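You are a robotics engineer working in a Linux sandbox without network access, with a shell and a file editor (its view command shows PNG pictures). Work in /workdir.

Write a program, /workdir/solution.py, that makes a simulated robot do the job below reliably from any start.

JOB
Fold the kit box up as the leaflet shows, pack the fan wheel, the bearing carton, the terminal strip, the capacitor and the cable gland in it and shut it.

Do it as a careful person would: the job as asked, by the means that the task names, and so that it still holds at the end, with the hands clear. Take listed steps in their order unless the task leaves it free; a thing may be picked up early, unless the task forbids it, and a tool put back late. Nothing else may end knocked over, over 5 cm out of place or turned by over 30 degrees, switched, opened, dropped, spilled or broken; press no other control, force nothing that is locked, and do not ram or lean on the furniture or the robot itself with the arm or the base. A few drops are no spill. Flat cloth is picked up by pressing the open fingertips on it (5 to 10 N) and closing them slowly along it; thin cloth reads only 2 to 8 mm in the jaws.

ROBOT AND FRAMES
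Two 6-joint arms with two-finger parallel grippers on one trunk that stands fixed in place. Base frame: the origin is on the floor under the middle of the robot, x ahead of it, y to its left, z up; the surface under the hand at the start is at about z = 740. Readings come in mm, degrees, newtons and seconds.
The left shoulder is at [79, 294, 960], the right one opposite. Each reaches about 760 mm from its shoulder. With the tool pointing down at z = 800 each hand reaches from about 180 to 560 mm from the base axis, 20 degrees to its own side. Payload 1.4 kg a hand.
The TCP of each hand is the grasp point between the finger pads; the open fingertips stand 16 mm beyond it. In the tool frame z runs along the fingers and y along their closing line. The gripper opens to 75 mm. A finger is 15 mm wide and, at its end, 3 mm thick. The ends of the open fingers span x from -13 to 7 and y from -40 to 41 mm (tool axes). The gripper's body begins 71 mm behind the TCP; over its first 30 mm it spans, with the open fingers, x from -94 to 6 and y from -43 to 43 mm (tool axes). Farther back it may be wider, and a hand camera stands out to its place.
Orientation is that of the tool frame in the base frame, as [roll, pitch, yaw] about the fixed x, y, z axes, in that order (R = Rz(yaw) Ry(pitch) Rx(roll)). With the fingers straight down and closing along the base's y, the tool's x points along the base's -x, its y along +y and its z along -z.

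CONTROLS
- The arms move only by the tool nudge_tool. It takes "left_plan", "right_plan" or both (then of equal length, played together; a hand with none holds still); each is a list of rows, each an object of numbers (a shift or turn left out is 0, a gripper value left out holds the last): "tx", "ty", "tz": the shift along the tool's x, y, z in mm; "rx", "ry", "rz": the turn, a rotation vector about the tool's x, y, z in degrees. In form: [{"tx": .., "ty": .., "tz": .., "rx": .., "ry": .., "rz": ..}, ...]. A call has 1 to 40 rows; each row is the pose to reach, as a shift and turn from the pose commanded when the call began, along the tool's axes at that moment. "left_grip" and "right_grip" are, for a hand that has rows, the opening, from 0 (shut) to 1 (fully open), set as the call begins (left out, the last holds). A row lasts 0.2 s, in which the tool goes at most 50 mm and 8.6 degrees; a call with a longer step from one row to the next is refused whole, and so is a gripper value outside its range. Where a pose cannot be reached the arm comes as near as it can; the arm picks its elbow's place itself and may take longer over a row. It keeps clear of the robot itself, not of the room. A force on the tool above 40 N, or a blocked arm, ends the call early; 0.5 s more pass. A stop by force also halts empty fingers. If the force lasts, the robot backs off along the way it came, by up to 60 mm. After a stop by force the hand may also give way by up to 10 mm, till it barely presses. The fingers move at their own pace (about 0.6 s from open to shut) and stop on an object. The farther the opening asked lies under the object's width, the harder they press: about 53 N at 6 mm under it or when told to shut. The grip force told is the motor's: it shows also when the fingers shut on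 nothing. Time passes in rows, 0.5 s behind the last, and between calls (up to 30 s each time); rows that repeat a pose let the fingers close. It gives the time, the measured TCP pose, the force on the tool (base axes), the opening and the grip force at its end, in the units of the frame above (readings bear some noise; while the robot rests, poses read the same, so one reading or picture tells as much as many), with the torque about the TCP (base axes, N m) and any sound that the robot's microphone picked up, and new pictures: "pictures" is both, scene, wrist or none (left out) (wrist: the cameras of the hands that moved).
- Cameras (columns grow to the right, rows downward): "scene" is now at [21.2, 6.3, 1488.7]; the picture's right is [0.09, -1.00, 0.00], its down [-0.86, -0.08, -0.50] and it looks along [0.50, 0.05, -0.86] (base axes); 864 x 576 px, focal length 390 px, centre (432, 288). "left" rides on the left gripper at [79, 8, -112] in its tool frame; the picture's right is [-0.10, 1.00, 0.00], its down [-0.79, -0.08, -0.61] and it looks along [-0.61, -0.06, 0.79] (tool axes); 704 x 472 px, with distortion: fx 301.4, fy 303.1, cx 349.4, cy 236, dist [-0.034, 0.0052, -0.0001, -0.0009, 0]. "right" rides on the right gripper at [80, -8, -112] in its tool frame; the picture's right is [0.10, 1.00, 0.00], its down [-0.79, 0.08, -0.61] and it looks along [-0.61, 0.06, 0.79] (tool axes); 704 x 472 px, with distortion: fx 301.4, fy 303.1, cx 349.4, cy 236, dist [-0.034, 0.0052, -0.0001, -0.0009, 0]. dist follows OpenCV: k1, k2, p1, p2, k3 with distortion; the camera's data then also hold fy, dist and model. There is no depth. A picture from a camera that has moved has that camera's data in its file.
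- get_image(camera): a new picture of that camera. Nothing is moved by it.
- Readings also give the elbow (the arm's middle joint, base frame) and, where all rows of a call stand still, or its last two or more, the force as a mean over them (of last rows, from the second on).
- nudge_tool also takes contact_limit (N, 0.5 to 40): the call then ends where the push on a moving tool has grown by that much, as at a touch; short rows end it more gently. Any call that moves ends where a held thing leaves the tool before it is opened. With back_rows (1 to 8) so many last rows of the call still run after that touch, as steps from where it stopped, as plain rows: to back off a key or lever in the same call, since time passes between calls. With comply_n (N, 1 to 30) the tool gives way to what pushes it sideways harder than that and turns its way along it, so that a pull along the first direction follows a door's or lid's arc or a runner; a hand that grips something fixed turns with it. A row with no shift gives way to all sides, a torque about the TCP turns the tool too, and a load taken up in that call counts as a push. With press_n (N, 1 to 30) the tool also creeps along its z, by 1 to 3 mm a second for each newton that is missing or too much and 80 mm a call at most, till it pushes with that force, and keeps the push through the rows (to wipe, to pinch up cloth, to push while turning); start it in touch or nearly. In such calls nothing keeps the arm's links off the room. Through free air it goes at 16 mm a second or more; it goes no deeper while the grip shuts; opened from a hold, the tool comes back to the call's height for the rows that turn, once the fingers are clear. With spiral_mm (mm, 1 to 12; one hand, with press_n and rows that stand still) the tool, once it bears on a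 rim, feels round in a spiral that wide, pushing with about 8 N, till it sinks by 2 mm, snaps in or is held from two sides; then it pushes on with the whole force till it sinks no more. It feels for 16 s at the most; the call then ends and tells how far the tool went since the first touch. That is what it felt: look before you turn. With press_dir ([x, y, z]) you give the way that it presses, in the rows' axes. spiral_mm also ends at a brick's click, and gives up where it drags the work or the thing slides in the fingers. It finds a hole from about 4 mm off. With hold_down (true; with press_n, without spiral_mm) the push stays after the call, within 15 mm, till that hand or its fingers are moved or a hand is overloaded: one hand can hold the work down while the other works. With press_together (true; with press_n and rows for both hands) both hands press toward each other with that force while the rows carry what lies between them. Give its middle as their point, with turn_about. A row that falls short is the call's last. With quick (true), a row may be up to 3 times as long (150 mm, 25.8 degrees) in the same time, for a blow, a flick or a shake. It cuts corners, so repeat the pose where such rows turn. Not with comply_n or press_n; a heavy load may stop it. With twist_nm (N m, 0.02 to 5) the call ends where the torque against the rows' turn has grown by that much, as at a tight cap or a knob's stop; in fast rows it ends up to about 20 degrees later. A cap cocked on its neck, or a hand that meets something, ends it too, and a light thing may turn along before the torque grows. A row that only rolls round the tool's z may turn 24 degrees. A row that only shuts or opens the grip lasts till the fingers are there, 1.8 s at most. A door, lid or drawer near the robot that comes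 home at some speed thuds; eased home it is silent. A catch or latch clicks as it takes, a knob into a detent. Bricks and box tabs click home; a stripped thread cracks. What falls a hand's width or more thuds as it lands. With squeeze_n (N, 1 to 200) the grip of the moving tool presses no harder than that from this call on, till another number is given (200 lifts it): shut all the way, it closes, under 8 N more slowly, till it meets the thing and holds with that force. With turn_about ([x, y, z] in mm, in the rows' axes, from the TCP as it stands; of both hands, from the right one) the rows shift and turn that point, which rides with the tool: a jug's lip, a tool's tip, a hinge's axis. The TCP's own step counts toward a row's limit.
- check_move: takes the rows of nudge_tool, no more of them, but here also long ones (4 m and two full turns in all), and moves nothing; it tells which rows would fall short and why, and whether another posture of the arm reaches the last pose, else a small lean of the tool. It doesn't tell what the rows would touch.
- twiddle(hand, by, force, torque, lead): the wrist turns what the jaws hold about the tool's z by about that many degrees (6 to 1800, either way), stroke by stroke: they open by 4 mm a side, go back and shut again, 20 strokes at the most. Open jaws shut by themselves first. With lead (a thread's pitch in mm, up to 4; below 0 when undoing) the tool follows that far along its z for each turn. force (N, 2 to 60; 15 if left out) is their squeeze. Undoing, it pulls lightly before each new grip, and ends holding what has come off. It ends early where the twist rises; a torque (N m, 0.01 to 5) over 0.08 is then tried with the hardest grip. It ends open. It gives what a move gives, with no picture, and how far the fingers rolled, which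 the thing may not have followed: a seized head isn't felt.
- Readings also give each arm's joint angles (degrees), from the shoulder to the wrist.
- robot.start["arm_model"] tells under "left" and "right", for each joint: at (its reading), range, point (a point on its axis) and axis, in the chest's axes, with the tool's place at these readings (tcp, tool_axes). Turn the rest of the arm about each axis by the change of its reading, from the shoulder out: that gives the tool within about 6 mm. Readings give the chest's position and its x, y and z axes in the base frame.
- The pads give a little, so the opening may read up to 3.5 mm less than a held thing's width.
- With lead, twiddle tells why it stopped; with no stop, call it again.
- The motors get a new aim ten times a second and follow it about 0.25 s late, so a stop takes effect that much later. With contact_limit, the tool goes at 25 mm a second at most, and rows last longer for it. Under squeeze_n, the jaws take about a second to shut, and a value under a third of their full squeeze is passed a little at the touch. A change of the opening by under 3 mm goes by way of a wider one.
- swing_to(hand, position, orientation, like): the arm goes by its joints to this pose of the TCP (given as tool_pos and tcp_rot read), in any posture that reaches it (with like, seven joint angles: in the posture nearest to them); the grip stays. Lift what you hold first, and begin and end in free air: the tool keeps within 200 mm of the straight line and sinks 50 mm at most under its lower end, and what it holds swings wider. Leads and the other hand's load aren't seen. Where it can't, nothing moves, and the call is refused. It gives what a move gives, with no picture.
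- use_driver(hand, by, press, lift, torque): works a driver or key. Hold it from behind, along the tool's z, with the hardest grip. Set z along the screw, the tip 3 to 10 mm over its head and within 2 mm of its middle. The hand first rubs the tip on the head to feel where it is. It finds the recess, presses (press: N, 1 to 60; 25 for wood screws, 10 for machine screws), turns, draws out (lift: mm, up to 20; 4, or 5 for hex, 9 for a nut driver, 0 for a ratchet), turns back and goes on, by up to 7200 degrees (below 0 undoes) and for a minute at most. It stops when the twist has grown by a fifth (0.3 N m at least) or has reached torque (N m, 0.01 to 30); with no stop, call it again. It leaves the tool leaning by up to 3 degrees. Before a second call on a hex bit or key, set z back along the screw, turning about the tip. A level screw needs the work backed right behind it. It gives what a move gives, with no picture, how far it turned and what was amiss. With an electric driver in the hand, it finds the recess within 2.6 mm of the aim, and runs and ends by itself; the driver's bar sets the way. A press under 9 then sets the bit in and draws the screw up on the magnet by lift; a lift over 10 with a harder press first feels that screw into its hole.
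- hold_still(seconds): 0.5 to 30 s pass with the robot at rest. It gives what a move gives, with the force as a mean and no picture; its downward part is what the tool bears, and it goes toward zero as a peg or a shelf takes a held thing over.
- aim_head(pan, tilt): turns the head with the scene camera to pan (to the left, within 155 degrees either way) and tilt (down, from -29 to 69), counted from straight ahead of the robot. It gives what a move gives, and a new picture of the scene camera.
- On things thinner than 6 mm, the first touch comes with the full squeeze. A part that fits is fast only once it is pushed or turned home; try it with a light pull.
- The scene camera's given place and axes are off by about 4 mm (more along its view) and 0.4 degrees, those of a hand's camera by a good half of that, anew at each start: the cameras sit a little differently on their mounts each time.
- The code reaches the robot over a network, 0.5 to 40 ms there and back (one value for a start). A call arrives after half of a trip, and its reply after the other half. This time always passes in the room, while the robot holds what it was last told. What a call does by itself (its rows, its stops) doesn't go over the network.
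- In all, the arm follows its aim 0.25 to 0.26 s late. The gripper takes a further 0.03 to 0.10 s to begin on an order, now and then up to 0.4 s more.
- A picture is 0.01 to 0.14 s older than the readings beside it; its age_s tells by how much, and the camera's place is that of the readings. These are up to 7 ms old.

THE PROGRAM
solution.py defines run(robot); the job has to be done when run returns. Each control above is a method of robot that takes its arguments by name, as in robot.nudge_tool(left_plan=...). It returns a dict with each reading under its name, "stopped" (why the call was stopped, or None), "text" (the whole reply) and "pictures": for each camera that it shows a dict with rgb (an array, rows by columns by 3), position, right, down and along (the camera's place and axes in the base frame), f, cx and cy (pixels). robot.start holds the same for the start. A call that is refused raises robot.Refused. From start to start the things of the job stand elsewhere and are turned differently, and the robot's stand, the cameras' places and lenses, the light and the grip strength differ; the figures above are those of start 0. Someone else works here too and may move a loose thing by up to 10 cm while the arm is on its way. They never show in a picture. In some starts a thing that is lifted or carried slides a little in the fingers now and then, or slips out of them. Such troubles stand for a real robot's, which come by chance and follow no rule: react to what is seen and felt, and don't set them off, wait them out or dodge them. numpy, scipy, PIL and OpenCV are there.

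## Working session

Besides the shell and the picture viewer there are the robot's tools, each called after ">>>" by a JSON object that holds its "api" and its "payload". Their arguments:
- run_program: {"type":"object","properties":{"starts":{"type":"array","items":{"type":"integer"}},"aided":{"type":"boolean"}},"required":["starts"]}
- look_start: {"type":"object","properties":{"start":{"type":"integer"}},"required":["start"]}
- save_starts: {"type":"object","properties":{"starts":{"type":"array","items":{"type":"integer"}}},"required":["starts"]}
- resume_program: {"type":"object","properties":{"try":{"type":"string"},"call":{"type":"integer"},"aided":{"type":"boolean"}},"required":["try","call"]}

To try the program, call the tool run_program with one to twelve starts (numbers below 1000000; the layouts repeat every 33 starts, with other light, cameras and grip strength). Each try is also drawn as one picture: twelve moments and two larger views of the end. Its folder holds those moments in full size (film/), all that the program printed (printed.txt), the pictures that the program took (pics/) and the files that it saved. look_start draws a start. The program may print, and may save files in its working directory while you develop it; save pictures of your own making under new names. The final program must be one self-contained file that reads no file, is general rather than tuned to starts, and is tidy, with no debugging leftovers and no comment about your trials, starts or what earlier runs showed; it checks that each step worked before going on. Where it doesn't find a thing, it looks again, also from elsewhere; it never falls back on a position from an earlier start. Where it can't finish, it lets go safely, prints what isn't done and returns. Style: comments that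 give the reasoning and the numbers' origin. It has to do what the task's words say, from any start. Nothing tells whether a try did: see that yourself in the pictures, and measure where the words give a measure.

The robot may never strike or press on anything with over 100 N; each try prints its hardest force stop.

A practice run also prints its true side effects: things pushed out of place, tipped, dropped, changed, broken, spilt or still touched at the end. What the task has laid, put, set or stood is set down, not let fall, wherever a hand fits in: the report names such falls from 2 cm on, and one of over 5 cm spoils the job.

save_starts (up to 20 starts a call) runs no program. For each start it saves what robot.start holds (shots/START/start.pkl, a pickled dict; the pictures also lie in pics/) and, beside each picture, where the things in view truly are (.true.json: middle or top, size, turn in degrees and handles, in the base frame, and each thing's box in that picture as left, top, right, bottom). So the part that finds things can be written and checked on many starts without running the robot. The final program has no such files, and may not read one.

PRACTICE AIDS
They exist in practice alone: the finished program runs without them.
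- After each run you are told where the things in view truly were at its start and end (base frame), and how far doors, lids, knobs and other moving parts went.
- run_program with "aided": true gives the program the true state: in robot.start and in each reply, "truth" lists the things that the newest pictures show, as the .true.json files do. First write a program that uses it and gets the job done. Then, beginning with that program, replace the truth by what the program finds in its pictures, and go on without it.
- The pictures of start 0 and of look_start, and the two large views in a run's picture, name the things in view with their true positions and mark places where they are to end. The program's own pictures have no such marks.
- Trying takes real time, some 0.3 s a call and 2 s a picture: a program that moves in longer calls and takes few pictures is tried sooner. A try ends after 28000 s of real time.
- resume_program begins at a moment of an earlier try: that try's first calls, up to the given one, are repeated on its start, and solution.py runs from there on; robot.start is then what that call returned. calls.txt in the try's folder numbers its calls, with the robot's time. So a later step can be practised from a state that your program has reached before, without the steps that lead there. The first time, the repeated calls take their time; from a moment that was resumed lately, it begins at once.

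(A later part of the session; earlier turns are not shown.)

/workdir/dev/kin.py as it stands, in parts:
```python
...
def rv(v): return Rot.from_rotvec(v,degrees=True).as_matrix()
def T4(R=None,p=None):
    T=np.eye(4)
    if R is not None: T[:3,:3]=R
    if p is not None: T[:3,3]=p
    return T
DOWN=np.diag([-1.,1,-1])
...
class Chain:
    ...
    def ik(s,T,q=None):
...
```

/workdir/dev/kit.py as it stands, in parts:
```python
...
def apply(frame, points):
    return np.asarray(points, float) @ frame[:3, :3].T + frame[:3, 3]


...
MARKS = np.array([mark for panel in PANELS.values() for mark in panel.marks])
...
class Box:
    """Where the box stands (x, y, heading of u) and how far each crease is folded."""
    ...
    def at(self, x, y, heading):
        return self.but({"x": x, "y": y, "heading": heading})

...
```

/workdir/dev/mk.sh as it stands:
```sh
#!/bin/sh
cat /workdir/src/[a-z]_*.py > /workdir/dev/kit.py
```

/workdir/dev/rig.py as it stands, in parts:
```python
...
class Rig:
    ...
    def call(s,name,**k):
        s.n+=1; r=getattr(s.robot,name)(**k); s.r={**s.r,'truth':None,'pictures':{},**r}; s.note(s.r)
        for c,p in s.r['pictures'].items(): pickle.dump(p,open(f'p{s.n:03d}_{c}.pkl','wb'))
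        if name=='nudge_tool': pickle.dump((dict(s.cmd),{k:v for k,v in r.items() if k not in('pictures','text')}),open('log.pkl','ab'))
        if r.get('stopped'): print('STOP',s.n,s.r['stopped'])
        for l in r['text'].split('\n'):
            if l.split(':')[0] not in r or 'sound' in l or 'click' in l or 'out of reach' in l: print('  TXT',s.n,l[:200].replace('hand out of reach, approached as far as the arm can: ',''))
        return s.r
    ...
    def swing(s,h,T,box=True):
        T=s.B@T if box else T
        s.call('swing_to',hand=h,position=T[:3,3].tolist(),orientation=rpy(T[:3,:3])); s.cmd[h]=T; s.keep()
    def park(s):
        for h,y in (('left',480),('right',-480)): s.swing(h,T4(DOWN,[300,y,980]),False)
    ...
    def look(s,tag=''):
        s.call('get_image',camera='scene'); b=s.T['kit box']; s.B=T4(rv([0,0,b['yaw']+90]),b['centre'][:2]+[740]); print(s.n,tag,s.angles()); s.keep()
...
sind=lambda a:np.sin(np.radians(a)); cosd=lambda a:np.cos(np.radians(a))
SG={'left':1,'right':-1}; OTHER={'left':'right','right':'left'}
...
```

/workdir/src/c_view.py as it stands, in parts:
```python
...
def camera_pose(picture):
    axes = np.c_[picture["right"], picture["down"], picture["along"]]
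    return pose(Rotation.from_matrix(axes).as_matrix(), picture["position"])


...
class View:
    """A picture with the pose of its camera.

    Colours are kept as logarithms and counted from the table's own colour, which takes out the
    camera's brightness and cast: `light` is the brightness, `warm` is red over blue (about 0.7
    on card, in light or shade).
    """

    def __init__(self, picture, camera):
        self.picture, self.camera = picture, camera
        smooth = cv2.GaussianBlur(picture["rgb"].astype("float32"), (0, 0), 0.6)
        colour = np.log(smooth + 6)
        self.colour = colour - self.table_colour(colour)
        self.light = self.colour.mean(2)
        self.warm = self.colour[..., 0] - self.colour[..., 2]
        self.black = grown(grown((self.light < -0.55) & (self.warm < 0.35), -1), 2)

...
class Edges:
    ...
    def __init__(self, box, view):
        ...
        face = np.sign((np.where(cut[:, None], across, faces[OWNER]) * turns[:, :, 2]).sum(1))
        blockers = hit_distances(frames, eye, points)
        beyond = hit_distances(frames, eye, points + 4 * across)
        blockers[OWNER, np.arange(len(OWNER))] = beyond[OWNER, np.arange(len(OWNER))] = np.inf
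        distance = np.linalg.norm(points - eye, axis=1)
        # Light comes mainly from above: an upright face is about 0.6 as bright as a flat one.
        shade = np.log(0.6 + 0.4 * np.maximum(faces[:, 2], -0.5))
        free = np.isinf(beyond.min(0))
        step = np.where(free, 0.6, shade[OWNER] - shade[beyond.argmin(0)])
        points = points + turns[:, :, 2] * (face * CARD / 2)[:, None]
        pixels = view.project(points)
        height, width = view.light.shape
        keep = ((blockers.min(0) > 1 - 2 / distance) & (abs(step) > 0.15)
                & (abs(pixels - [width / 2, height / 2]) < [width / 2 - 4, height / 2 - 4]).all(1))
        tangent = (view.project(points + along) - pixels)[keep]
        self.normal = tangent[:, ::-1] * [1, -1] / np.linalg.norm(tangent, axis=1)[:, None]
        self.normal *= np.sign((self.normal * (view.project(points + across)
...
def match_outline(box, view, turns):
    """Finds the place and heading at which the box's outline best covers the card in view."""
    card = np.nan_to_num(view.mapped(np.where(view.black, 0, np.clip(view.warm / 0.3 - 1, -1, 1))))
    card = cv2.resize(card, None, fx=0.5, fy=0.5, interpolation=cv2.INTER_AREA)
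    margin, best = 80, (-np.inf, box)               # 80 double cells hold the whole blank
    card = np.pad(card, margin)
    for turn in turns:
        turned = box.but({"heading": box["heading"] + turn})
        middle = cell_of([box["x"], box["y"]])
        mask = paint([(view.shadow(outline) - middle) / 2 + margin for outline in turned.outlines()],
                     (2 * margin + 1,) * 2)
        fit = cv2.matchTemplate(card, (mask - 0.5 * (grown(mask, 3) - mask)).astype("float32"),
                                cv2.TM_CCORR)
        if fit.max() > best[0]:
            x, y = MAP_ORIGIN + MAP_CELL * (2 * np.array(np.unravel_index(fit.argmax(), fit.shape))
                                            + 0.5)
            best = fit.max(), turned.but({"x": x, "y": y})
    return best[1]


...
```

```bash
cd /workdir; cat dev/s3.py dev/s4.py dev/s5.py dev/lidk.py dev/geom.py dev/kin.py; cat solution.py
```

```text
from s2 import *
def about(p,w): 
    R=rv(w); p=np.array(p,float); return T4(R,p-R@p)
def tip_tray(g,e,h='left',top=45,t0=10,t=3):
    """hold the front (e=-1) or back (e=1) wall down and tip the tray over it"""
    sg=SG[h]; o=OTHER[h]; K=Hinge(g,h,(-e*25,sg*111.5),(0,sg)); R=FB(-sg,25)
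    P=lambda z: about([-e*25,0,20],[0,-e*t0,0])@K.C(2,z,0)[0]
    g.swing(h,P(85)); g.swing(o,tip([e*82,-sg*30,90],R)); fhold(g,o,e*82,-sg*30,R,F=(0,0,-22),grip=0)
    K.go((P(20),Z),grip=35,speed=120); K.go((P(20),Z),grip=0)
    A=lambda a,f: (about([e*66.5,0,1.5],[0,e*a,0])@P(20),f*np.array([e*sind(a+12),0,cosd(a+12)]))
    K.go(A(5,2),A(15,3.5),*[A(a,3.5) for a in np.linspace(25,top,4)],speed=80,tag='tipped'); g.wait(t)
    K.go(*[A(a,2) for a in np.linspace(top,top*.6,3)],speed=80); rise(g,o,100)
    K.go(*[A(a,0) for a in np.linspace(top*.5,0,4)],speed=80); K.go(A(0,0),grip=30); K.go((P(90),Z),speed=150); g.look('down')
def front(g,h='right',V=25):
    sg=SG[h]; o=OTHER[h]; K=Hinge(g,h,(-66.5,sg*V),(-1,0),22); G=48
    g.swing(h,K.C(108,90,0)[0]); g.swing(o,tip([36,-sg*35,90],FB(-sg,27))); fhold(g,o,36,-sg*35,FB(-sg,27),F=(-2,0,-23),grip=.15)
    K.go(K.C(108,22,-12),speed=150,grip=0)
    K.go(K.C(92,24,-12,-2),K.C(82,40,-12,-5,2),K.C(63,62,-8,-5,1),K.C(37,79,0,-4.5,0),speed=40,tag='60')
    def Q(T,r=33,f=9,b=88):
        dd,z=chain(b,b+T,r,1.5); a=b+T+min(0,(60-T)*.3)
        return K.C(dd+3*max(0,cosd(T)),z,0,-f*sind(a),f*cosd(a),G=-G)
    K.go(K.C(13,81,0,-4.5,-1,G=-G),Q(15,f=5),Q(25,f=8),grip=G,tag='25')
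    K.go(Q(45),Q(65),Q(90),Q(110),Q(128,36),tag='128')
    K.go(K.C(-27,18,0,4,-8,G=-G),K.C(-25,11,0,6,-8,G=-G),tag='low')
    K.go(K.C(-4,11,0,0,-2),grip=0,speed=60,tag='shut',pics='both'); g.wait(1); K.show('w')
    K.go(K.C(-4,12,0),grip=35,tag='open'); rise(g,o); g.swing(o,tip([0,-sg*170,110],FB(-sg))); K.go(K.C(-3.5,75,0),speed=120); g.look('front')
from s3 import *
from lidk import wing,flap,lidf
def tip_back(g,h='left',top=42,t=3,goal=(375,0,0)):
    sg=SG[h]; o=OTHER[h]; K=Hinge(g,h,(0,sg*111.5),(0,sg)); R=FB(-sg,27)
    P=lambda z,t=20: about([-10,0,20],[0,-t,0])@shifted(K.C(2,z,0)[0],[-10,0,0])
    g.swing(h,P(85)); K.go((P(20),Z),grip=35,speed=120); K.go((P(20),Z),grip=0)
    T=np.linalg.inv(g.B)@T4(rv([0,0,goal[2]]),[*goal[:2],740])@P(21); K.go((T,Z),speed=80); g.look('moved')
    g.swing(o,tip([84,-sg*20,90],R)); fhold(g,o,84,-sg*20,R,F=(0,0,-24),grip=0); fshow(g,'holder',o)
    A=lambda a,f: (about([66.5,0,1.5],[0,a,0])@P(20,20+a*.1),f*np.array([sind(a+12),0,cosd(a+12)]))
    K.go(A(5,2),A(15,4),*[A(a,4.5) for a in np.linspace(25,top,4)],speed=80,tag='tipped'); g.wait(t)
    K.go(*[A(a,2) for a in np.linspace(top,top*.6,3)],speed=80); rise(g,o,100)
    K.go(*[A(a,0) for a in np.linspace(top*.5,0,4)],speed=80)
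    K.go(A(0,0),grip=30,squeeze_n=200); K.go((P(90),Z),speed=150); g.look('down')
def hold_tray(g,o,v=62,u=-22,G=12):
    sg=SG[o]; R=FB(sg,28); g.swing(o,tip([u,sg*v,90],R)); fhold(g,o,u,sg*v,R,F=(0,0,-25),grip=G/75)
def away(g,h): g.swing(h,tip([-20,SG[h]*230,120],FB(SG[h])))
def F(x,fn,fh): return fn*lidf(0,x)[2]+fh*lidf(0,x)[1]
def go(g,h,Ts,tag=None,grip=None,**k):
    if grip is not None: k[h+'_grip']=grip/75
    if tag: k.setdefault('pics','scene')
    fmove(g,**{h:[T if isinstance(T,tuple) else (T,Z) for T in Ts]},**k)
    if tag: fshow(g,tag,h)
def lidnow(g): b=ang(g,'back wall'); return b,b+ang(g,'lid')
def grip_wing(g,h,gam,th0,S):
    sg=SG[h]; b,l=lidnow(g); L,hh,n=lidf(b,l); tilt=about(L+sg*127*np.array([0,1,0])+82*hh,sg*th0*hh); W0=lambda back: tilt@wing(sg,b,l,0,gam,s=82,back=back)
    g.swing(h,W0(55)); go(g,h,[W0(55)],grip=50); go(g,h,[W0(0)],speed=80); go(g,h,[W0(0)],grip=0,squeeze_n=S,tag='grip'); return b,l
def raise_lid(g,h='right'):
    sg=SG[h]; o=OTHER[h]; hold_tray(g,o,0,0,50); b,l=grip_wing(g,h,90,28,8); W=lambda b,l,th=24,**k: wing(sg,b,l,th,np.interp(l,[20,90],[90,70]),s=82,**k)
    go(g,h,[(W(min(x,90),x),F(x,3,2)) for x in np.linspace(l,96,6)[1:]],speed=80,dr=7,tag='up'); g.wait(8)
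    go(g,h,[(W(75,78),F(78,1.5,0)),W(54,57)],speed=80,dr=7); go(g,h,[W(54,57)],grip=30); go(g,h,[W(54,57,back=55)],speed=120); away(g,h); rise(g,o,100); away(g,o); g.look('raised')
def twist(g,h,top=152,t=8,gam=48):
    sg=SG[h]; o=OTHER[h]; hold_tray(g,o); b,l=grip_wing(g,h,gam,38,200); W=lambda *a,**k: wing(sg,*a,gam,s=82,**k)
    go(g,h,[W(b+x*(74-b),l+x*(86-l),38+x*62) for x in np.linspace(0,1,7)[1:]],speed=80,dr=7,tag='100'); g.look()
    go(g,h,[W(74,86,a) for a in np.linspace(100,top,6)[1:]],speed=80,dr=7,tag='twist'); g.wait(t)
    go(g,h,[W(70,80,a) for a in np.linspace(top,88,5)[1:]]+[W(54,60,88)],speed=80,dr=7,tag='back')
    go(g,h,[W(54,60,88)],grip=30); go(g,h,[W(54,60,88,back=60)],speed=120)
    away(g,h); rise(g,o,100); away(g,o); g.look('wing')
def flapfold(g,h='right',top=108,t=8,gam=50,v=45):
    sg=SG[h]; o=OTHER[h]; b,l=lidnow(g); hold_tray(g,o); P=lambda b,l,th,back=0: flap(sg,b,l,th,gam,v=v,back=back)
    L,hh,n=lidf(b,l); P0=lambda back: about(L+139*hh,[0,-36,0])@flap(sg,b,l,0,gam,v=v,r0=16,back=back)
    g.swing(h,P0(45)); go(g,h,[P0(45)],grip=50); go(g,h,[P0(0)],speed=80); go(g,h,[P0(0)],grip=0,tag='grip')
    go(g,h,[P(b,l,x) for x in np.linspace(36,top,7)[1:]],speed=80,dr=7,tag='flap',pics='both'); g.wait(t)
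    go(g,h,[P(b,l,85),P(b,l,62)],speed=80,dr=7); go(g,h,[P(b,l,62)],grip=30); go(g,h,[P(b,l,62,50)],speed=120)
    away(g,h); rise(g,o,100); away(g,o); g.look('flap')
from s4 import *
def lidest(g,b0,l0):
    """(b, lambda) from whatever the newest truth shows"""
    from scipy.optimize import least_squares
    T={t['name'][8:]:t for t in g.r.get('truth') or [] if t['name'].startswith('kit box ')}; Bi=np.linalg.inv(g.B)
    def res(x):
        b,l=x; L,h,n=lidf(b,l); r=[(b-b0)/30,(l-b-l0+b0)/30]
        if 'back wall' in T: r+=[3*(b-T['back wall']['now'])]
        if 'lid' in T: r+=[3*(l-b-T['lid']['now'])]
        for k,s,w in (('left lid wing',64.5,0),('right lid wing',64.5,0),('lid flap',122.9,18)):
            if k in T:
                a=T[k]['now']; p=L+s*h+(16.5*sind(a)*n if not w else w*(cosd(a)*h+sind(a)*n)); r+=list((p-(Bi@np.r_[T[k]['centre'],1])[:3])[[0,2]]/2)
        return r
    g.lid=least_squares(res,[b0,l0]).x; print('   lid',g.lid,list(T)); return g.lid
def move_box(g,h,x,y,th):
    K=Hinge(g,h,(0,SG[h]*111.5),(0,SG[h])); g.swing(h,K.C(2,85,0)[0]); K.go(K.C(2,20,0),grip=35,speed=120); K.go(K.C(2,20,0),grip=0,squeeze_n=200)
    D=np.linalg.inv(g.B)@T4(rv([0,0,th]),[x,y,740]); T=D@K.C(0,21,0)[0]; K.go((T,Z),speed=80); K.go((T,Z),grip=30); K.go((shifted(T,[0,0,70]),Z),speed=150); g.look('dragged')
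def grip_wing(g,h,gam,th0,S=200,back=55,s=82):
    sg=SG[h]; b,l=g.lid; L,hh,n=lidf(b,l); tilt=about(L+sg*127*np.array([0,1,0])+s*hh,sg*th0*hh); W0=lambda back: tilt@(wing(sg,b,l,0,gam,s=s,back=back) if gam<60 else wing(sg,b,l,0,gam,s=s,r0=20+back))
    g.swing(h,W0(back)); go(g,h,[W0(back)],grip=50); go(g,h,[W0(0)],speed=80); go(g,h,[W0(0)],grip=0,squeeze_n=S,tag='grip'); return b,l
def raise_lid(g,h='right',gam=80):
    sg=SG[h]; o=OTHER[h]; hold_tray(g,o,-45,-20,30); b,l=grip_wing(g,h,gam,28,back=42,s=62); W=lambda b,l,th=26,**k: wing(sg,b,l,th,gam,s=62,**k)
    go(g,h,[(W(x,x),F(x,2.5*x/90,2)) for x in np.linspace(l,90,6)[1:]],speed=80,dr=7,tag='up'); g.wait(8)
    go(g,h,[(W(60,90),F(90,0,-2)),(W(27,92),F(90,0,-6))],speed=80,dr=7,tag='lid'); g.wait(8)
    go(g,h,[W(44,76)],speed=80,dr=7); go(g,h,[W(44,76)],grip=30); go(g,h,[W(44,76,back=55)],speed=120); away(g,h); rise(g,o,100); away(g,o); g.look('raised'); lidest(g,44,76)
def twist(g,h,top=150,t=8,gam=38):
    sg=SG[h]; o=OTHER[h]; hold_tray(g,o,62,-25); b,l=grip_wing(g,h,gam,25); W=lambda *a,**k: wing(sg,*a,gam,s=82,**k)
    go(g,h,[W(b+x*(57-b),l+x*(97-l),25+x*75) for x in np.linspace(0,1,7)[1:]],speed=80,dr=7,tag='100')
    go(g,h,[W(57,97,a) for a in np.linspace(100,top,6)[1:]],speed=80,dr=7,tag='twist'); g.wait(t)
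    go(g,h,[W(57,97,a) for a in np.linspace(top,110,4)[1:]]+[W(b,l+2,88)],speed=80,dr=7,tag='back')
    go(g,h,[W(b,l+2,88)],grip=30); go(g,h,[W(b,l+2,88,back=60)],speed=120)
    away(g,h); rise(g,o,100); away(g,o); g.look('wing'); lidest(g,b,l)
def flapfold(g,h='right',top=108,t=8):
    sg=SG[h]; o=OTHER[h]; b,l=g.lid; hold_tray(g,o,62,-25); Vv=np.array([0,1.,0])
    def P(b,l,th,back=0):
        L,hh,n=lidf(b,l); r=cosd(th)*hh+sind(th)*n
        return tip(L+122.9*hh+sg*66*Vv+(14+back)*r,frame(-r,sg*Vv))
    L,hh,n=lidf(b,l); P0=lambda back: about(L+139*hh,[0,-42,0])@P(b,l,0,back)
    g.swing(h,P0(45)); go(g,h,[P0(45)],grip=50); go(g,h,[P0(0)],speed=80); go(g,h,[P0(0)],grip=0,tag='grip')
    go(g,h,[P(b+x*(38-b),l+x*(62-l),42+x*(top-42)) for x in np.linspace(0,1,7)[1:]],speed=80,dr=7,tag='flap'); g.wait(t)
    go(g,h,[P(40,70,85),P(b,l,60)],speed=80,dr=7); go(g,h,[P(b,l,60)],grip=30); go(g,h,[P(b,l,60,50)],speed=120)
    away(g,h); rise(g,o,100); away(g,o); g.look('flap'); lidest(g,b,l)

def turn(g,x=350,y=-10):
    g.swing('right',T4(DOWN,[300,-400,980]),False); h='left'; K=Hinge(g,h,(-63,0),(-1,0)); K.x=np.array([0,1.,0]); g.swing(h,K.C(0,90,-10)[0]); K.go(K.C(0,22,-10),grip=40,speed=120); K.go(K.C(0,22,-10),grip=0,squeeze_n=200)
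    D=np.linalg.inv(g.B)@T4(rv([0,0,90]),[x,y,740]); Ts=[interp(np.eye(4),D,t)@K.C(0,23,-10)[0] for t in np.linspace(0,1,7)[1:]]
    K.go(*[(T,Z) for T in Ts],speed=80,dr=7); T=Ts[-1]; K.go((T,Z),grip=35); K.go((shifted(T,[0,0,70]),Z),speed=150); g.swing(h,T4(DOWN,[300,250,980]),False); g.look('turned'); lidest(g,*g.lid)
def two(g,A,a,B,b,tag,**k):
    fmove(g,**{A.h:a,B.h:b},pics='scene',**k); A.show(tag+' A'); g.r['pictures']={}; B.show(tag+' B')
def close(g,G=60):
    A=Hinge(g,'right',(-68,0),(-1,0)); B=Hinge(g,'left',(68,0),(1,0)); A.x=B.x=np.array([0,1.,0])
    g.swing('right',A.C(14,90,-45)[0]); A.go(A.C(12,28,-45),A.C(1,28,-45),grip=0,speed=80)
    g.swing('left',B.C(115,60,-70,G=G)[0]); B.go(B.C(110,35,-72,G=G),grip=G,speed=100)
    two(g,A,[A.C(1,28,-45,-1),A.C(1,28,-45,-4),A.C(1,28,-45,-7)],B,[B.C(45,33,-72,-1,G=G),B.C(15,33,-72,-4,G=G),B.C(0,35,-72,-7,G=G)],'up',speed=50)
    two(g,A,[A.C(1,28,-45,-7)],B,[B.C(0,35,-55,-7,-1,G=G)],'55')
    two(g,A,[A.C(1,28,-45,-5)],B,[B.C(0,35,-45,-5,-3,G=G)],'45')
    two(g,A,[A.C(1,28,-45,-3)],B,[B.C(0,35,-36,-3,-4,G=G)],'36')
    g.call('nudge_tool',right_plan=[{}],left_plan=[{}],pictures='both'); g.keep()
def tuck(g,G=60):
    A=Hinge(g,'right',(-68,0),(-1,0)); B=Hinge(g,'left',(68,0),(1,0)); A.x=B.x=np.array([0,1.,0])
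    two(g,A,[A.C(25,35,-40),A.C(25,66,-20)],B,[B.C(0,35,-36,0,-4,G=G)],'free')
    two(g,A,[A.C(10,66,-20,-1),A.C(-2,58,-20,-4,-1)],B,[B.C(0,35,-36,-1,-4,G=G),B.C(0,35,-36,-4,-4,G=G)],'push')
    two(g,A,[A.C(-13,54,-20,-7,-1)],B,[B.C(0,35,-34,-7,-4,G=G)],'in')
    two(g,A,[A.C(-11,54,-20,-6,2)],B,[B.C(0,35,-20,-6,-9,G=G)],'down')
    two(g,A,[A.C(15,58,-20)],B,[B.C(0,35,-20,0,-7,G=G)],'off')
    two(g,A,[A.C(15,90,-20),A.C(-25,90,-20),A.C(-25,48,-20,0,-1),A.C(-25,48,-20,0,-12)],B,[B.C(0,35,-20,0,-7,G=G)],'press'); g.wait(5)
    B.go(B.C(15,90,-20,G=G)); A.go(A.C(-25,90,-20)); g.park(); g.wait(10); g.look('end')
def tuck(g,G=60,Ga=34):
    A=Hinge(g,'right',(-68,0),(-1,0)); B=Hinge(g,'left',(68,0),(1,0)); A.x=B.x=np.array([0,1.,0])
    du=B.state()[3][0]+1; A.p[0]+=du; B.p[0]+=du
    Bw=lambda f,fz=-2: B.C(0,35,-40,-f,fz,G=G); Aw=lambda d,z,f=0,fz=0,G=Ga: A.C(d,z,-20,-f,fz,G=G)
    two(g,A,[A.C(30,35,-40),A.C(35,110,-20)],B,[Bw(0,-3)],'free',speed=100)
    two(g,A,[Aw(6,116),Aw(2,100,0,-1),Aw(-6,84,2.5,-2)],B,[Bw(0,-3),Bw(0,-1),Bw(2,0)],'meet',right_grip=Ga/75)
    two(g,A,[Aw(-16,70,7,-2)],B,[Bw(6,0)],'push')
    two(g,A,[Aw(-16,53,7,-3)],B,[Bw(6,0)],'in')
    two(g,A,[Aw(6,53,0,-3,42)],B,[Bw(0,0)],'out',right_grip=42/75)
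    two(g,A,[Aw(6,34,0,-5,42),Aw(6,33,0,-12,42)],B,[Bw(0,0)],'down'); g.wait(5)
    B.go(B.C(15,90,-20,G=G)); A.go(Aw(6,90)); g.park(); g.wait(20); g.look('end')
def tuck(g,G=60,Ga=50):
    A=Hinge(g,'right',(-68,0),(-1,0)); B=Hinge(g,'left',(68,0),(1,0)); A.x=B.x=np.array([0,1.,0])
    du=B.state()[3][0]+1; A.p[0]+=du; B.p[0]+=du
    Bw=lambda f,fz=-2: B.C(0,35,-40,-f,fz,G=G)
    def Aw(psi,lean,s,f=0,fz=0):
        su=s-Ga*cosd(lean+psi); u=66.5-su*cosd(psi)-Ga*cosd(lean); z=48.2+su*sind(psi)-Ga*sind(lean)
        return A.C(-68-u,z,-lean,-f,fz,G=Ga)
    two(g,A,[A.C(30,35,-40),A.C(35,120,-15)],B,[Bw(0,-3)],'free',speed=100)
    two(g,A,[Aw(46,0,140),Aw(32,0,136,0,-1),Aw(22,5,134,1,-2)],B,[Bw(0,-3),Bw(0,-1),Bw(1,0)],'meet',right_grip=Ga/75)
    two(g,A,[Aw(22,5,120,7,-2)],B,[Bw(7,0)],'push')
    two(g,A,[Aw(11,12,120,7,-4)],B,[Bw(7,0)],'in')
    two(g,A,[Aw(4,0,124,4,-12)],B,[Bw(7,0)],'out')
    two(g,A,[Aw(8,-3,130,0,0),Aw(22,5,150),Aw(20,12,163),Aw(10,12,163,0,-2)],B,[Bw(0,0)],'over')
    two(g,A,[Aw(0,12,163,0,-5),Aw(0,12,163,2,-15)],B,[Bw(0,0),Bw(6,0)],'down'); g.wait(5)
    two(g,A,[Aw(0,12,163,0,0),Aw(30,12,170)],B,[Bw(0,0),B.C(25,60,-40,G=G)],'off'); g.park(); g.wait(20); g.look('end')
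from rig import *
V=np.array([0,1.,0])
def lidf(b,l):
    return np.array([66.5+45.2*cosd(b),0,1.5+45.2*sind(b)]),np.array([cosd(l),0,sind(l)]),np.array([-sind(l),0,cosd(l)])
def wing(sg,b,l,th,gam,s=88,r0=20,back=0):
    L,h,n=lidf(b,l); r=cosd(th)*sg*V+sind(th)*n; d=cosd(gam)*h+sind(gam)*r
    return tip(L+sg*107*V+s*h+r0*r+back*d,frame(-d,cosd(gam)*r-sind(gam)*h))
def flap(sg,b,l,th,gam,v=70,r0=14,back=0,fl=1):
    L,h,n=lidf(b,l); r=cosd(th)*h+sind(th)*n; d=cosd(gam)*sg*V+sind(gam)*r
    return tip(L+122.9*h+sg*v*V+r0*r+back*d,frame(-d,fl*(sind(gam)*sg*V-cosd(gam)*r)))
def margin(h,Ts,B):
    C=CH[h]; q=C.q0; out=[]
    for T in Ts:
        q,e=C.ik(B@T,q); m=np.minimum(q-C.rng[:,0],C.rng[:,1]-q); m[2]=min(m[2],165-q[2])
        out.append((-e if e>1 else m.min(),m.argmin(),q))
    return out
if __name__=='__main__':
    print(CH['right'].rng.T)
    for xc,yc,yaw in ((340,0,0),(380,0,0),(340,-60,0),(380,-60,0),(360,0,20)):
      B=T4(rv([0,0,yaw]),[xc,yc,740])
      for l in (80,95,110):
        o=[]
        for gam in (35,45,55,65):
            ths=[90,75,60,45,30,15,0]; a=margin('right',[wing(-1,90,l,t,gam) for t in ths],B); ths2=list(range(90,171,5)); c=margin('right',[wing(-1,90,l,t,gam) for t in ths2],B)
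            lo=next((ths[i-1] if i else None for i,x in enumerate(a) if x[0]<4),0); hi=next(((ths2[i-1] if i else None,int(x[1])) for i,x in enumerate(c) if x[0]<4),170)
            o.append((gam,lo,hi))
        print(xc,yc,yaw,l,*o)
import json,glob,pickle,numpy as np,collections
acc=collections.defaultdict(list); Z=[]
poses={}
for s in range(33):
    T={}
    for c in ['scene','left','right']:
        for t in json.load(open(f'shots/{s}/pics/000_{c}.true.json'))['things']: T[t['name']]=t
    b=T['kit box']; Z.append(b['foot_top_z'][0])
    a=np.radians(b['yaw']+90); R=np.array([[np.cos(a),-np.sin(a)],[np.sin(a),np.cos(a)]])
    c=np.array(b['centre'][:2])
    poses[s]=(c.tolist(),b['yaw']+90)
    for n,t in T.items():
        if n.startswith('kit box '):
            for k in ['centre','pivot','top']:
                if k in t: acc[n,k].append(np.r_[R.T@(np.array(t[k][:2])-c),t[k][2]])
            if 'handles' in t: acc[n,'handle'].append(np.r_[R.T@(np.array(t['handles'][0][:2])-c),0])
        elif n!='kit box': acc[n,'size'].append(t['size'])
print(set(Z))
for k in sorted(acc): print(k,len(acc[k]),np.round(np.mean(acc[k],0),1),np.round(np.std(acc[k],0),1))
st=[pickle.load(open(f'shots/{s}/start.pkl','rb')) for s in range(33)]
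print([round(s['pictures']['scene']['f']) for s in st]); print([round(s['pictures']['left']['f']) for s in st]); print(set(tuple(np.round(s['chest position'],-1)) for s in st)); print([s['pictures']['scene']['position'].round().tolist() for s in st[:8]])
print([s['pictures']['left']['dist'].tolist() for s in st[:4]],[s['pictures']['scene'].get('dist') for s in st[:4]])
import numpy as np
from scipy.spatial.transform import Rotation as Rot
def rv(v): return Rot.from_rotvec(v,degrees=True).as_matrix()
def T4(R=None,p=None):
    T=np.eye(4)
    if R is not None: T[:3,:3]=R
    if p is not None: T[:3,3]=p
    return T
DOWN=np.diag([-1.,1,-1])
J=[0,1,3,4,5,6]
class Chain:
    def __init__(s,m,chest):
        s.q0=np.array(m['at'])[J]; s.rng=np.array(m['range'])[J]
        s.pt=np.array(m['point'])[J]+chest; ax=np.array(m['axis'])[J]; s.ax=ax/np.linalg.norm(ax,axis=1)[:,None]
        s.T0=T4(Rot.from_matrix(np.array(m['tool_axes']).T).as_matrix(),np.array(m['tcp'])+chest)
    def fk(s,q,full=False):
        T=np.eye(4); P=[];A=[]
        for i in range(6):
            P.append(T[:3,:3]@s.pt[i]+T[:3,3]); a=s.ax[i]; A.append(T[:3,:3]@a)
            th=np.radians(q[i]-s.q0[i]); K=np.array([[0,-a[2],a[1]],[a[2],0,-a[0]],[-a[1],a[0],0]])
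            R=np.eye(3)+np.sin(th)*K+(1-np.cos(th))*K@K
            T=T@T4(R,s.pt[i]-R@s.pt[i])
        T=T@s.T0
        return (T,np.array(P),np.array(A)) if full else T
    def ik(s,T,q=None):
        q=s.q0.copy() if q is None else np.array(q,float)
        for _ in range(60):
            F,P,A=s.fk(q,True)
            e=np.r_[T[:3,3]-F[:3,3],200*Rot.from_matrix(T[:3,:3]@F[:3,:3].T).as_rotvec()]
            if np.abs(e).max()<.05: break
            Jm=np.vstack([np.cross(A,F[:3,3]-P).T,200*A.T])
            d=np.degrees(np.linalg.solve(Jm.T@Jm+100*np.eye(6),Jm.T@e))
            q=np.clip(q+d*min(1,25/np.abs(d).max()),s.rng[:,0],s.rng[:,1])
        return q,np.linalg.norm(e)
import sys; sys.path.insert(0,'/workdir/dev')
from s5 import *
def run(robot):
    g=Rig(robot,('068',263)); g.mute=('side','ear','front','inner','top'); g.call('get_image',camera='scene'); print(g.angles())
    tuck(g)
```

```bash
cd /workdir; cat dev/vt.py dev/util.py dev/v.py; ls runs | tail -5; ls runs/071_start2; tail -3 runs/071_start2/calls.txt | cut -c1-200; du -sh runs; df -h . | tail -1
```

```text
import sys,time,pickle,glob; sys.path.insert(0,'/workdir/dev')
from kit import *
import util
np.set_printoptions(precision=1,suppress=True,linewidth=200)
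def draw(box,view,k=3,crop=None):
    e=Edges(box,view); a=e.agreement(); im=view.picture['rgb'][:,:,::-1]
    c=e.pixels.mean(0) if len(e.pixels) else np.array([400,280]); w=crop or 220; x0,y0=np.clip(np.round(c-w/2).astype(int),0,[im.shape[1]-w,im.shape[0]-w])
    im=cv2.resize(im[y0:y0+w,x0:x0+w].copy(),None,fx=k,fy=k,interpolation=cv2.INTER_CUBIC)
    for p,g in zip(e.pixels,a): cv2.circle(im,tuple(np.round((p-[x0,y0]+.5)*k-.5).astype(int)),1,(255,0,0) if np.isnan(g) else (0,255,0) if g>.5 else (0,0,255),-1)
    return im
def mont(ims,C=3,f='/workdir/pics/a.png'):
    ims=list(ims)
    while len(ims)%C and len(ims)>C: ims.append(ims[0]*0)
    cv2.imwrite(f,np.vstack([np.hstack(ims[i:i+C]) for i in range(0,len(ims),C)]))
def true_flat(s):
    from flatfit import boxpose
    B=boxpose(util.truth(s)); return Box().at(B[0,3],B[1,3],bearing(B[0,0],B[1,0]))
import json,glob,pickle,numpy as np,cv2
def truth(s):
    T={}
    for c in ['scene','left','right']:
        for t in json.load(open(f'/workdir/shots/{s}/pics/000_{c}.true.json'))['things']: T[t['name']]=t
    return T
def start(s): return pickle.load(open(f'/workdir/shots/{s}/start.pkl','rb'))
def loadpic(f):
    c=json.load(open(f.replace('.png','.json')))
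    c={k:(np.array(v) if isinstance(v,list) else v) for k,v in c.items()}
    c['rgb']=cv2.imread(f)[:,:,::-1].copy(); return c
def proj(c,P):
    d=np.asarray(P,float)-c['position']
    z=d@c['along']; x=d@c['right']/z; y=d@c['down']/z
    if 'dist' in c:
        k1,k2,p1,p2,k3=c['dist']; r2=x*x+y*y; g=1+k1*r2+k2*r2*r2
        x,y=x*g+2*p1*x*y+p2*(r2+2*x*x),y*g+p1*(r2+2*y*y)+2*p2*x*y
    return np.stack([c['f']*x+c['cx'],c.get('fy',c['f'])*y+c['cy']],-1)
#!/usr/bin/env python3
"""v.py RUN spec...   spec = NNNc (c in s,l,r) or a-b:c ; montage to pics/a.png"""
import sys,glob,cv2,numpy as np,os
run=sorted(glob.glob(f'/workdir/runs/{sys.argv[1]}*'))[-1]
N={'s':'scene','l':'left','r':'right'}; fs=[]; W=int(os.environ.get('W',470)); C=int(os.environ.get('C',3))
for a in sys.argv[2:]:
    if '-' in a:
        lo,hi=map(int,a[:-1].split('-')); fs+=[f for i in range(lo,hi+1) for f in glob.glob(f'{run}/p{i:03d}_{N[a[-1]]}.pkl')]
    else: fs+=glob.glob(f'{run}/p{int(a[:-1]):03d}_{N[a[-1]]}.pkl')
ims=[]
for f in fs:
    im=__import__('pickle').load(open(f,'rb'))['rgb'][:,:,::-1].copy()
    if 'scene' in f:
        x0,y0,w=map(int,os.environ.get('CROP','260,130,345').split(',')); im=im[y0:y0+w*2//3,x0:x0+w]
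    else: im=im[::-1,::-1]
    im=cv2.resize(im,(W,W*2//3),interpolation=cv2.INTER_CUBIC if im.shape[1]<W else cv2.INTER_AREA); im=(255*(im/255)**.8).astype('uint8')
    cv2.putText(im,os.path.basename(f)[1:6],(4,18),0,.6,(0,0,255),2); ims.append(im)
while len(ims)%C and len(ims)>C: ims.append(ims[0]*0)
cv2.imwrite('/workdir/pics/a.png',np.vstack([np.hstack(ims[i:i+C]) for i in range(0,len(ims),C)]))
067_start2
068_start2
069_start2
070_start2
071_start2
calls.txt
film
film.png
log.pkl
p264_scene.pkl
p265_scene.pkl
p266_scene.pkl
p267_scene.pkl
p268_scene.pkl
p269_scene.pkl
p270_scene.pkl
p271_scene.pkl
p273_scene.pkl
p277_scene.pkl
pics
printed.txt
solution.py
states
275 508.1 s swing_to
276 528.6 s hold_still
277 528.6 s get_image
1.6G	runs
/dev/vda        252G  3.1G   79G   4% /
```

View /workdir/shots/22/pics/000_scene.png

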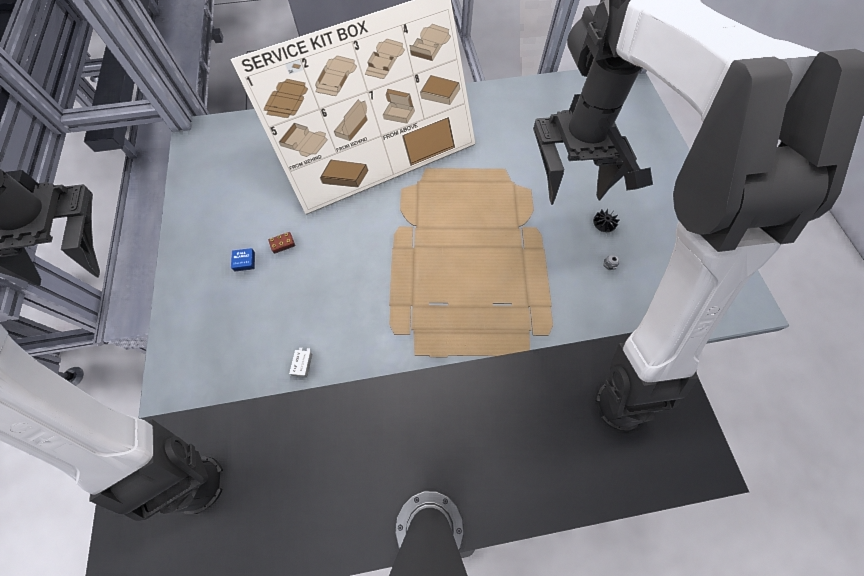

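```bash
cd /workdir; sed -i 's/(about 0.7/(about 0.5/; s/step = np.where(free, 0.6,/step = np.where(free, 0.5,/; s/view.warm \/ 0.3 - 1/view.warm \/ 0.25 - 1/; s/self.warm < 0.35/self.warm < 0.3/' src/c_view.py; sh dev/mk.sh
cat > solution.py <<'E'
import sys; sys.path.insert(0,'/workdir/dev')
from rig import *
import kit
def run(robot):
    g=Rig(robot); g.park(); g.call('aim_head',pan=0,tilt=58); g.look()
    rng=np.random.default_rng(1); out=[]; st=robot.start
    b=g.T['kit box']; box=kit.Box().at(*b['centre'][:2],b['yaw']+90)
    pts=kit.apply(box.frame,kit.MARKS[kit.MARKS[:,6]>0,:3])
    for h in H:
        sg=SG[h]; C=Chain(st['arm_model'][h],np.array(st['chest position'])); mount=np.linalg.inv(T4(Rot.from_euler('xyz',st[h+'_tcp_rot'],degrees=True).as_matrix(),st[h+'_tool_pos']))@kit.camera_pose(st['pictures'][h])
        L=[]
        while len(L)<30:
            p=[rng.uniform(250,500),sg*rng.uniform(-120,260),740+rng.uniform(100,190)]
            R=rv([0,0,rng.uniform(-170,170)])@DOWN; a=rng.uniform(-180,180); R=rv(rng.uniform(0,65)*np.array([cosd(a),sind(a),0]))@R
            T=T4(R,p); q,e=C.ik(T,[0,10,90,70,90,0])
            if e>1 or min((q-C.rng[:,0]).min(),(C.rng[:,1]-q).min())<8 or q[2]>160: continue
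            W=p-R[:,2]*200
            if W[0]<200 or W[0]>520 or sg*W[1]<-100: continue
            c=kit.apply(np.linalg.inv(T@mount),pts); vis=(c[:,2]>0)&(abs(c[:,0])<1.1*c[:,2])&(abs(c[:,1])<.72*c[:,2])
            if vis.mean()<.45 or (T@mount)[2,3]<860: continue
            L.append((q,T))
        q=C.q0
        while L:
            i=int(np.argmin([np.abs(x[0]-q).max() for x in L])); q,T=L.pop(i)
            try: g.swing(h,T,False)
            except robot.Refused as e: print('ref',str(e)[:80]); continue
            r={k:v for k,v in g.r.items() if k not in('pictures','text','arm_model')}
            pic=robot.get_image(camera=h)['pictures'][h]; out.append((h,T,r,pic))
        g.park()
    g.look(); pickle.dump((st,g.T['kit box'],b,g.r['pictures']['scene'],out),open('cal.pkl','wb'))
E
```

```text
(no output)
```

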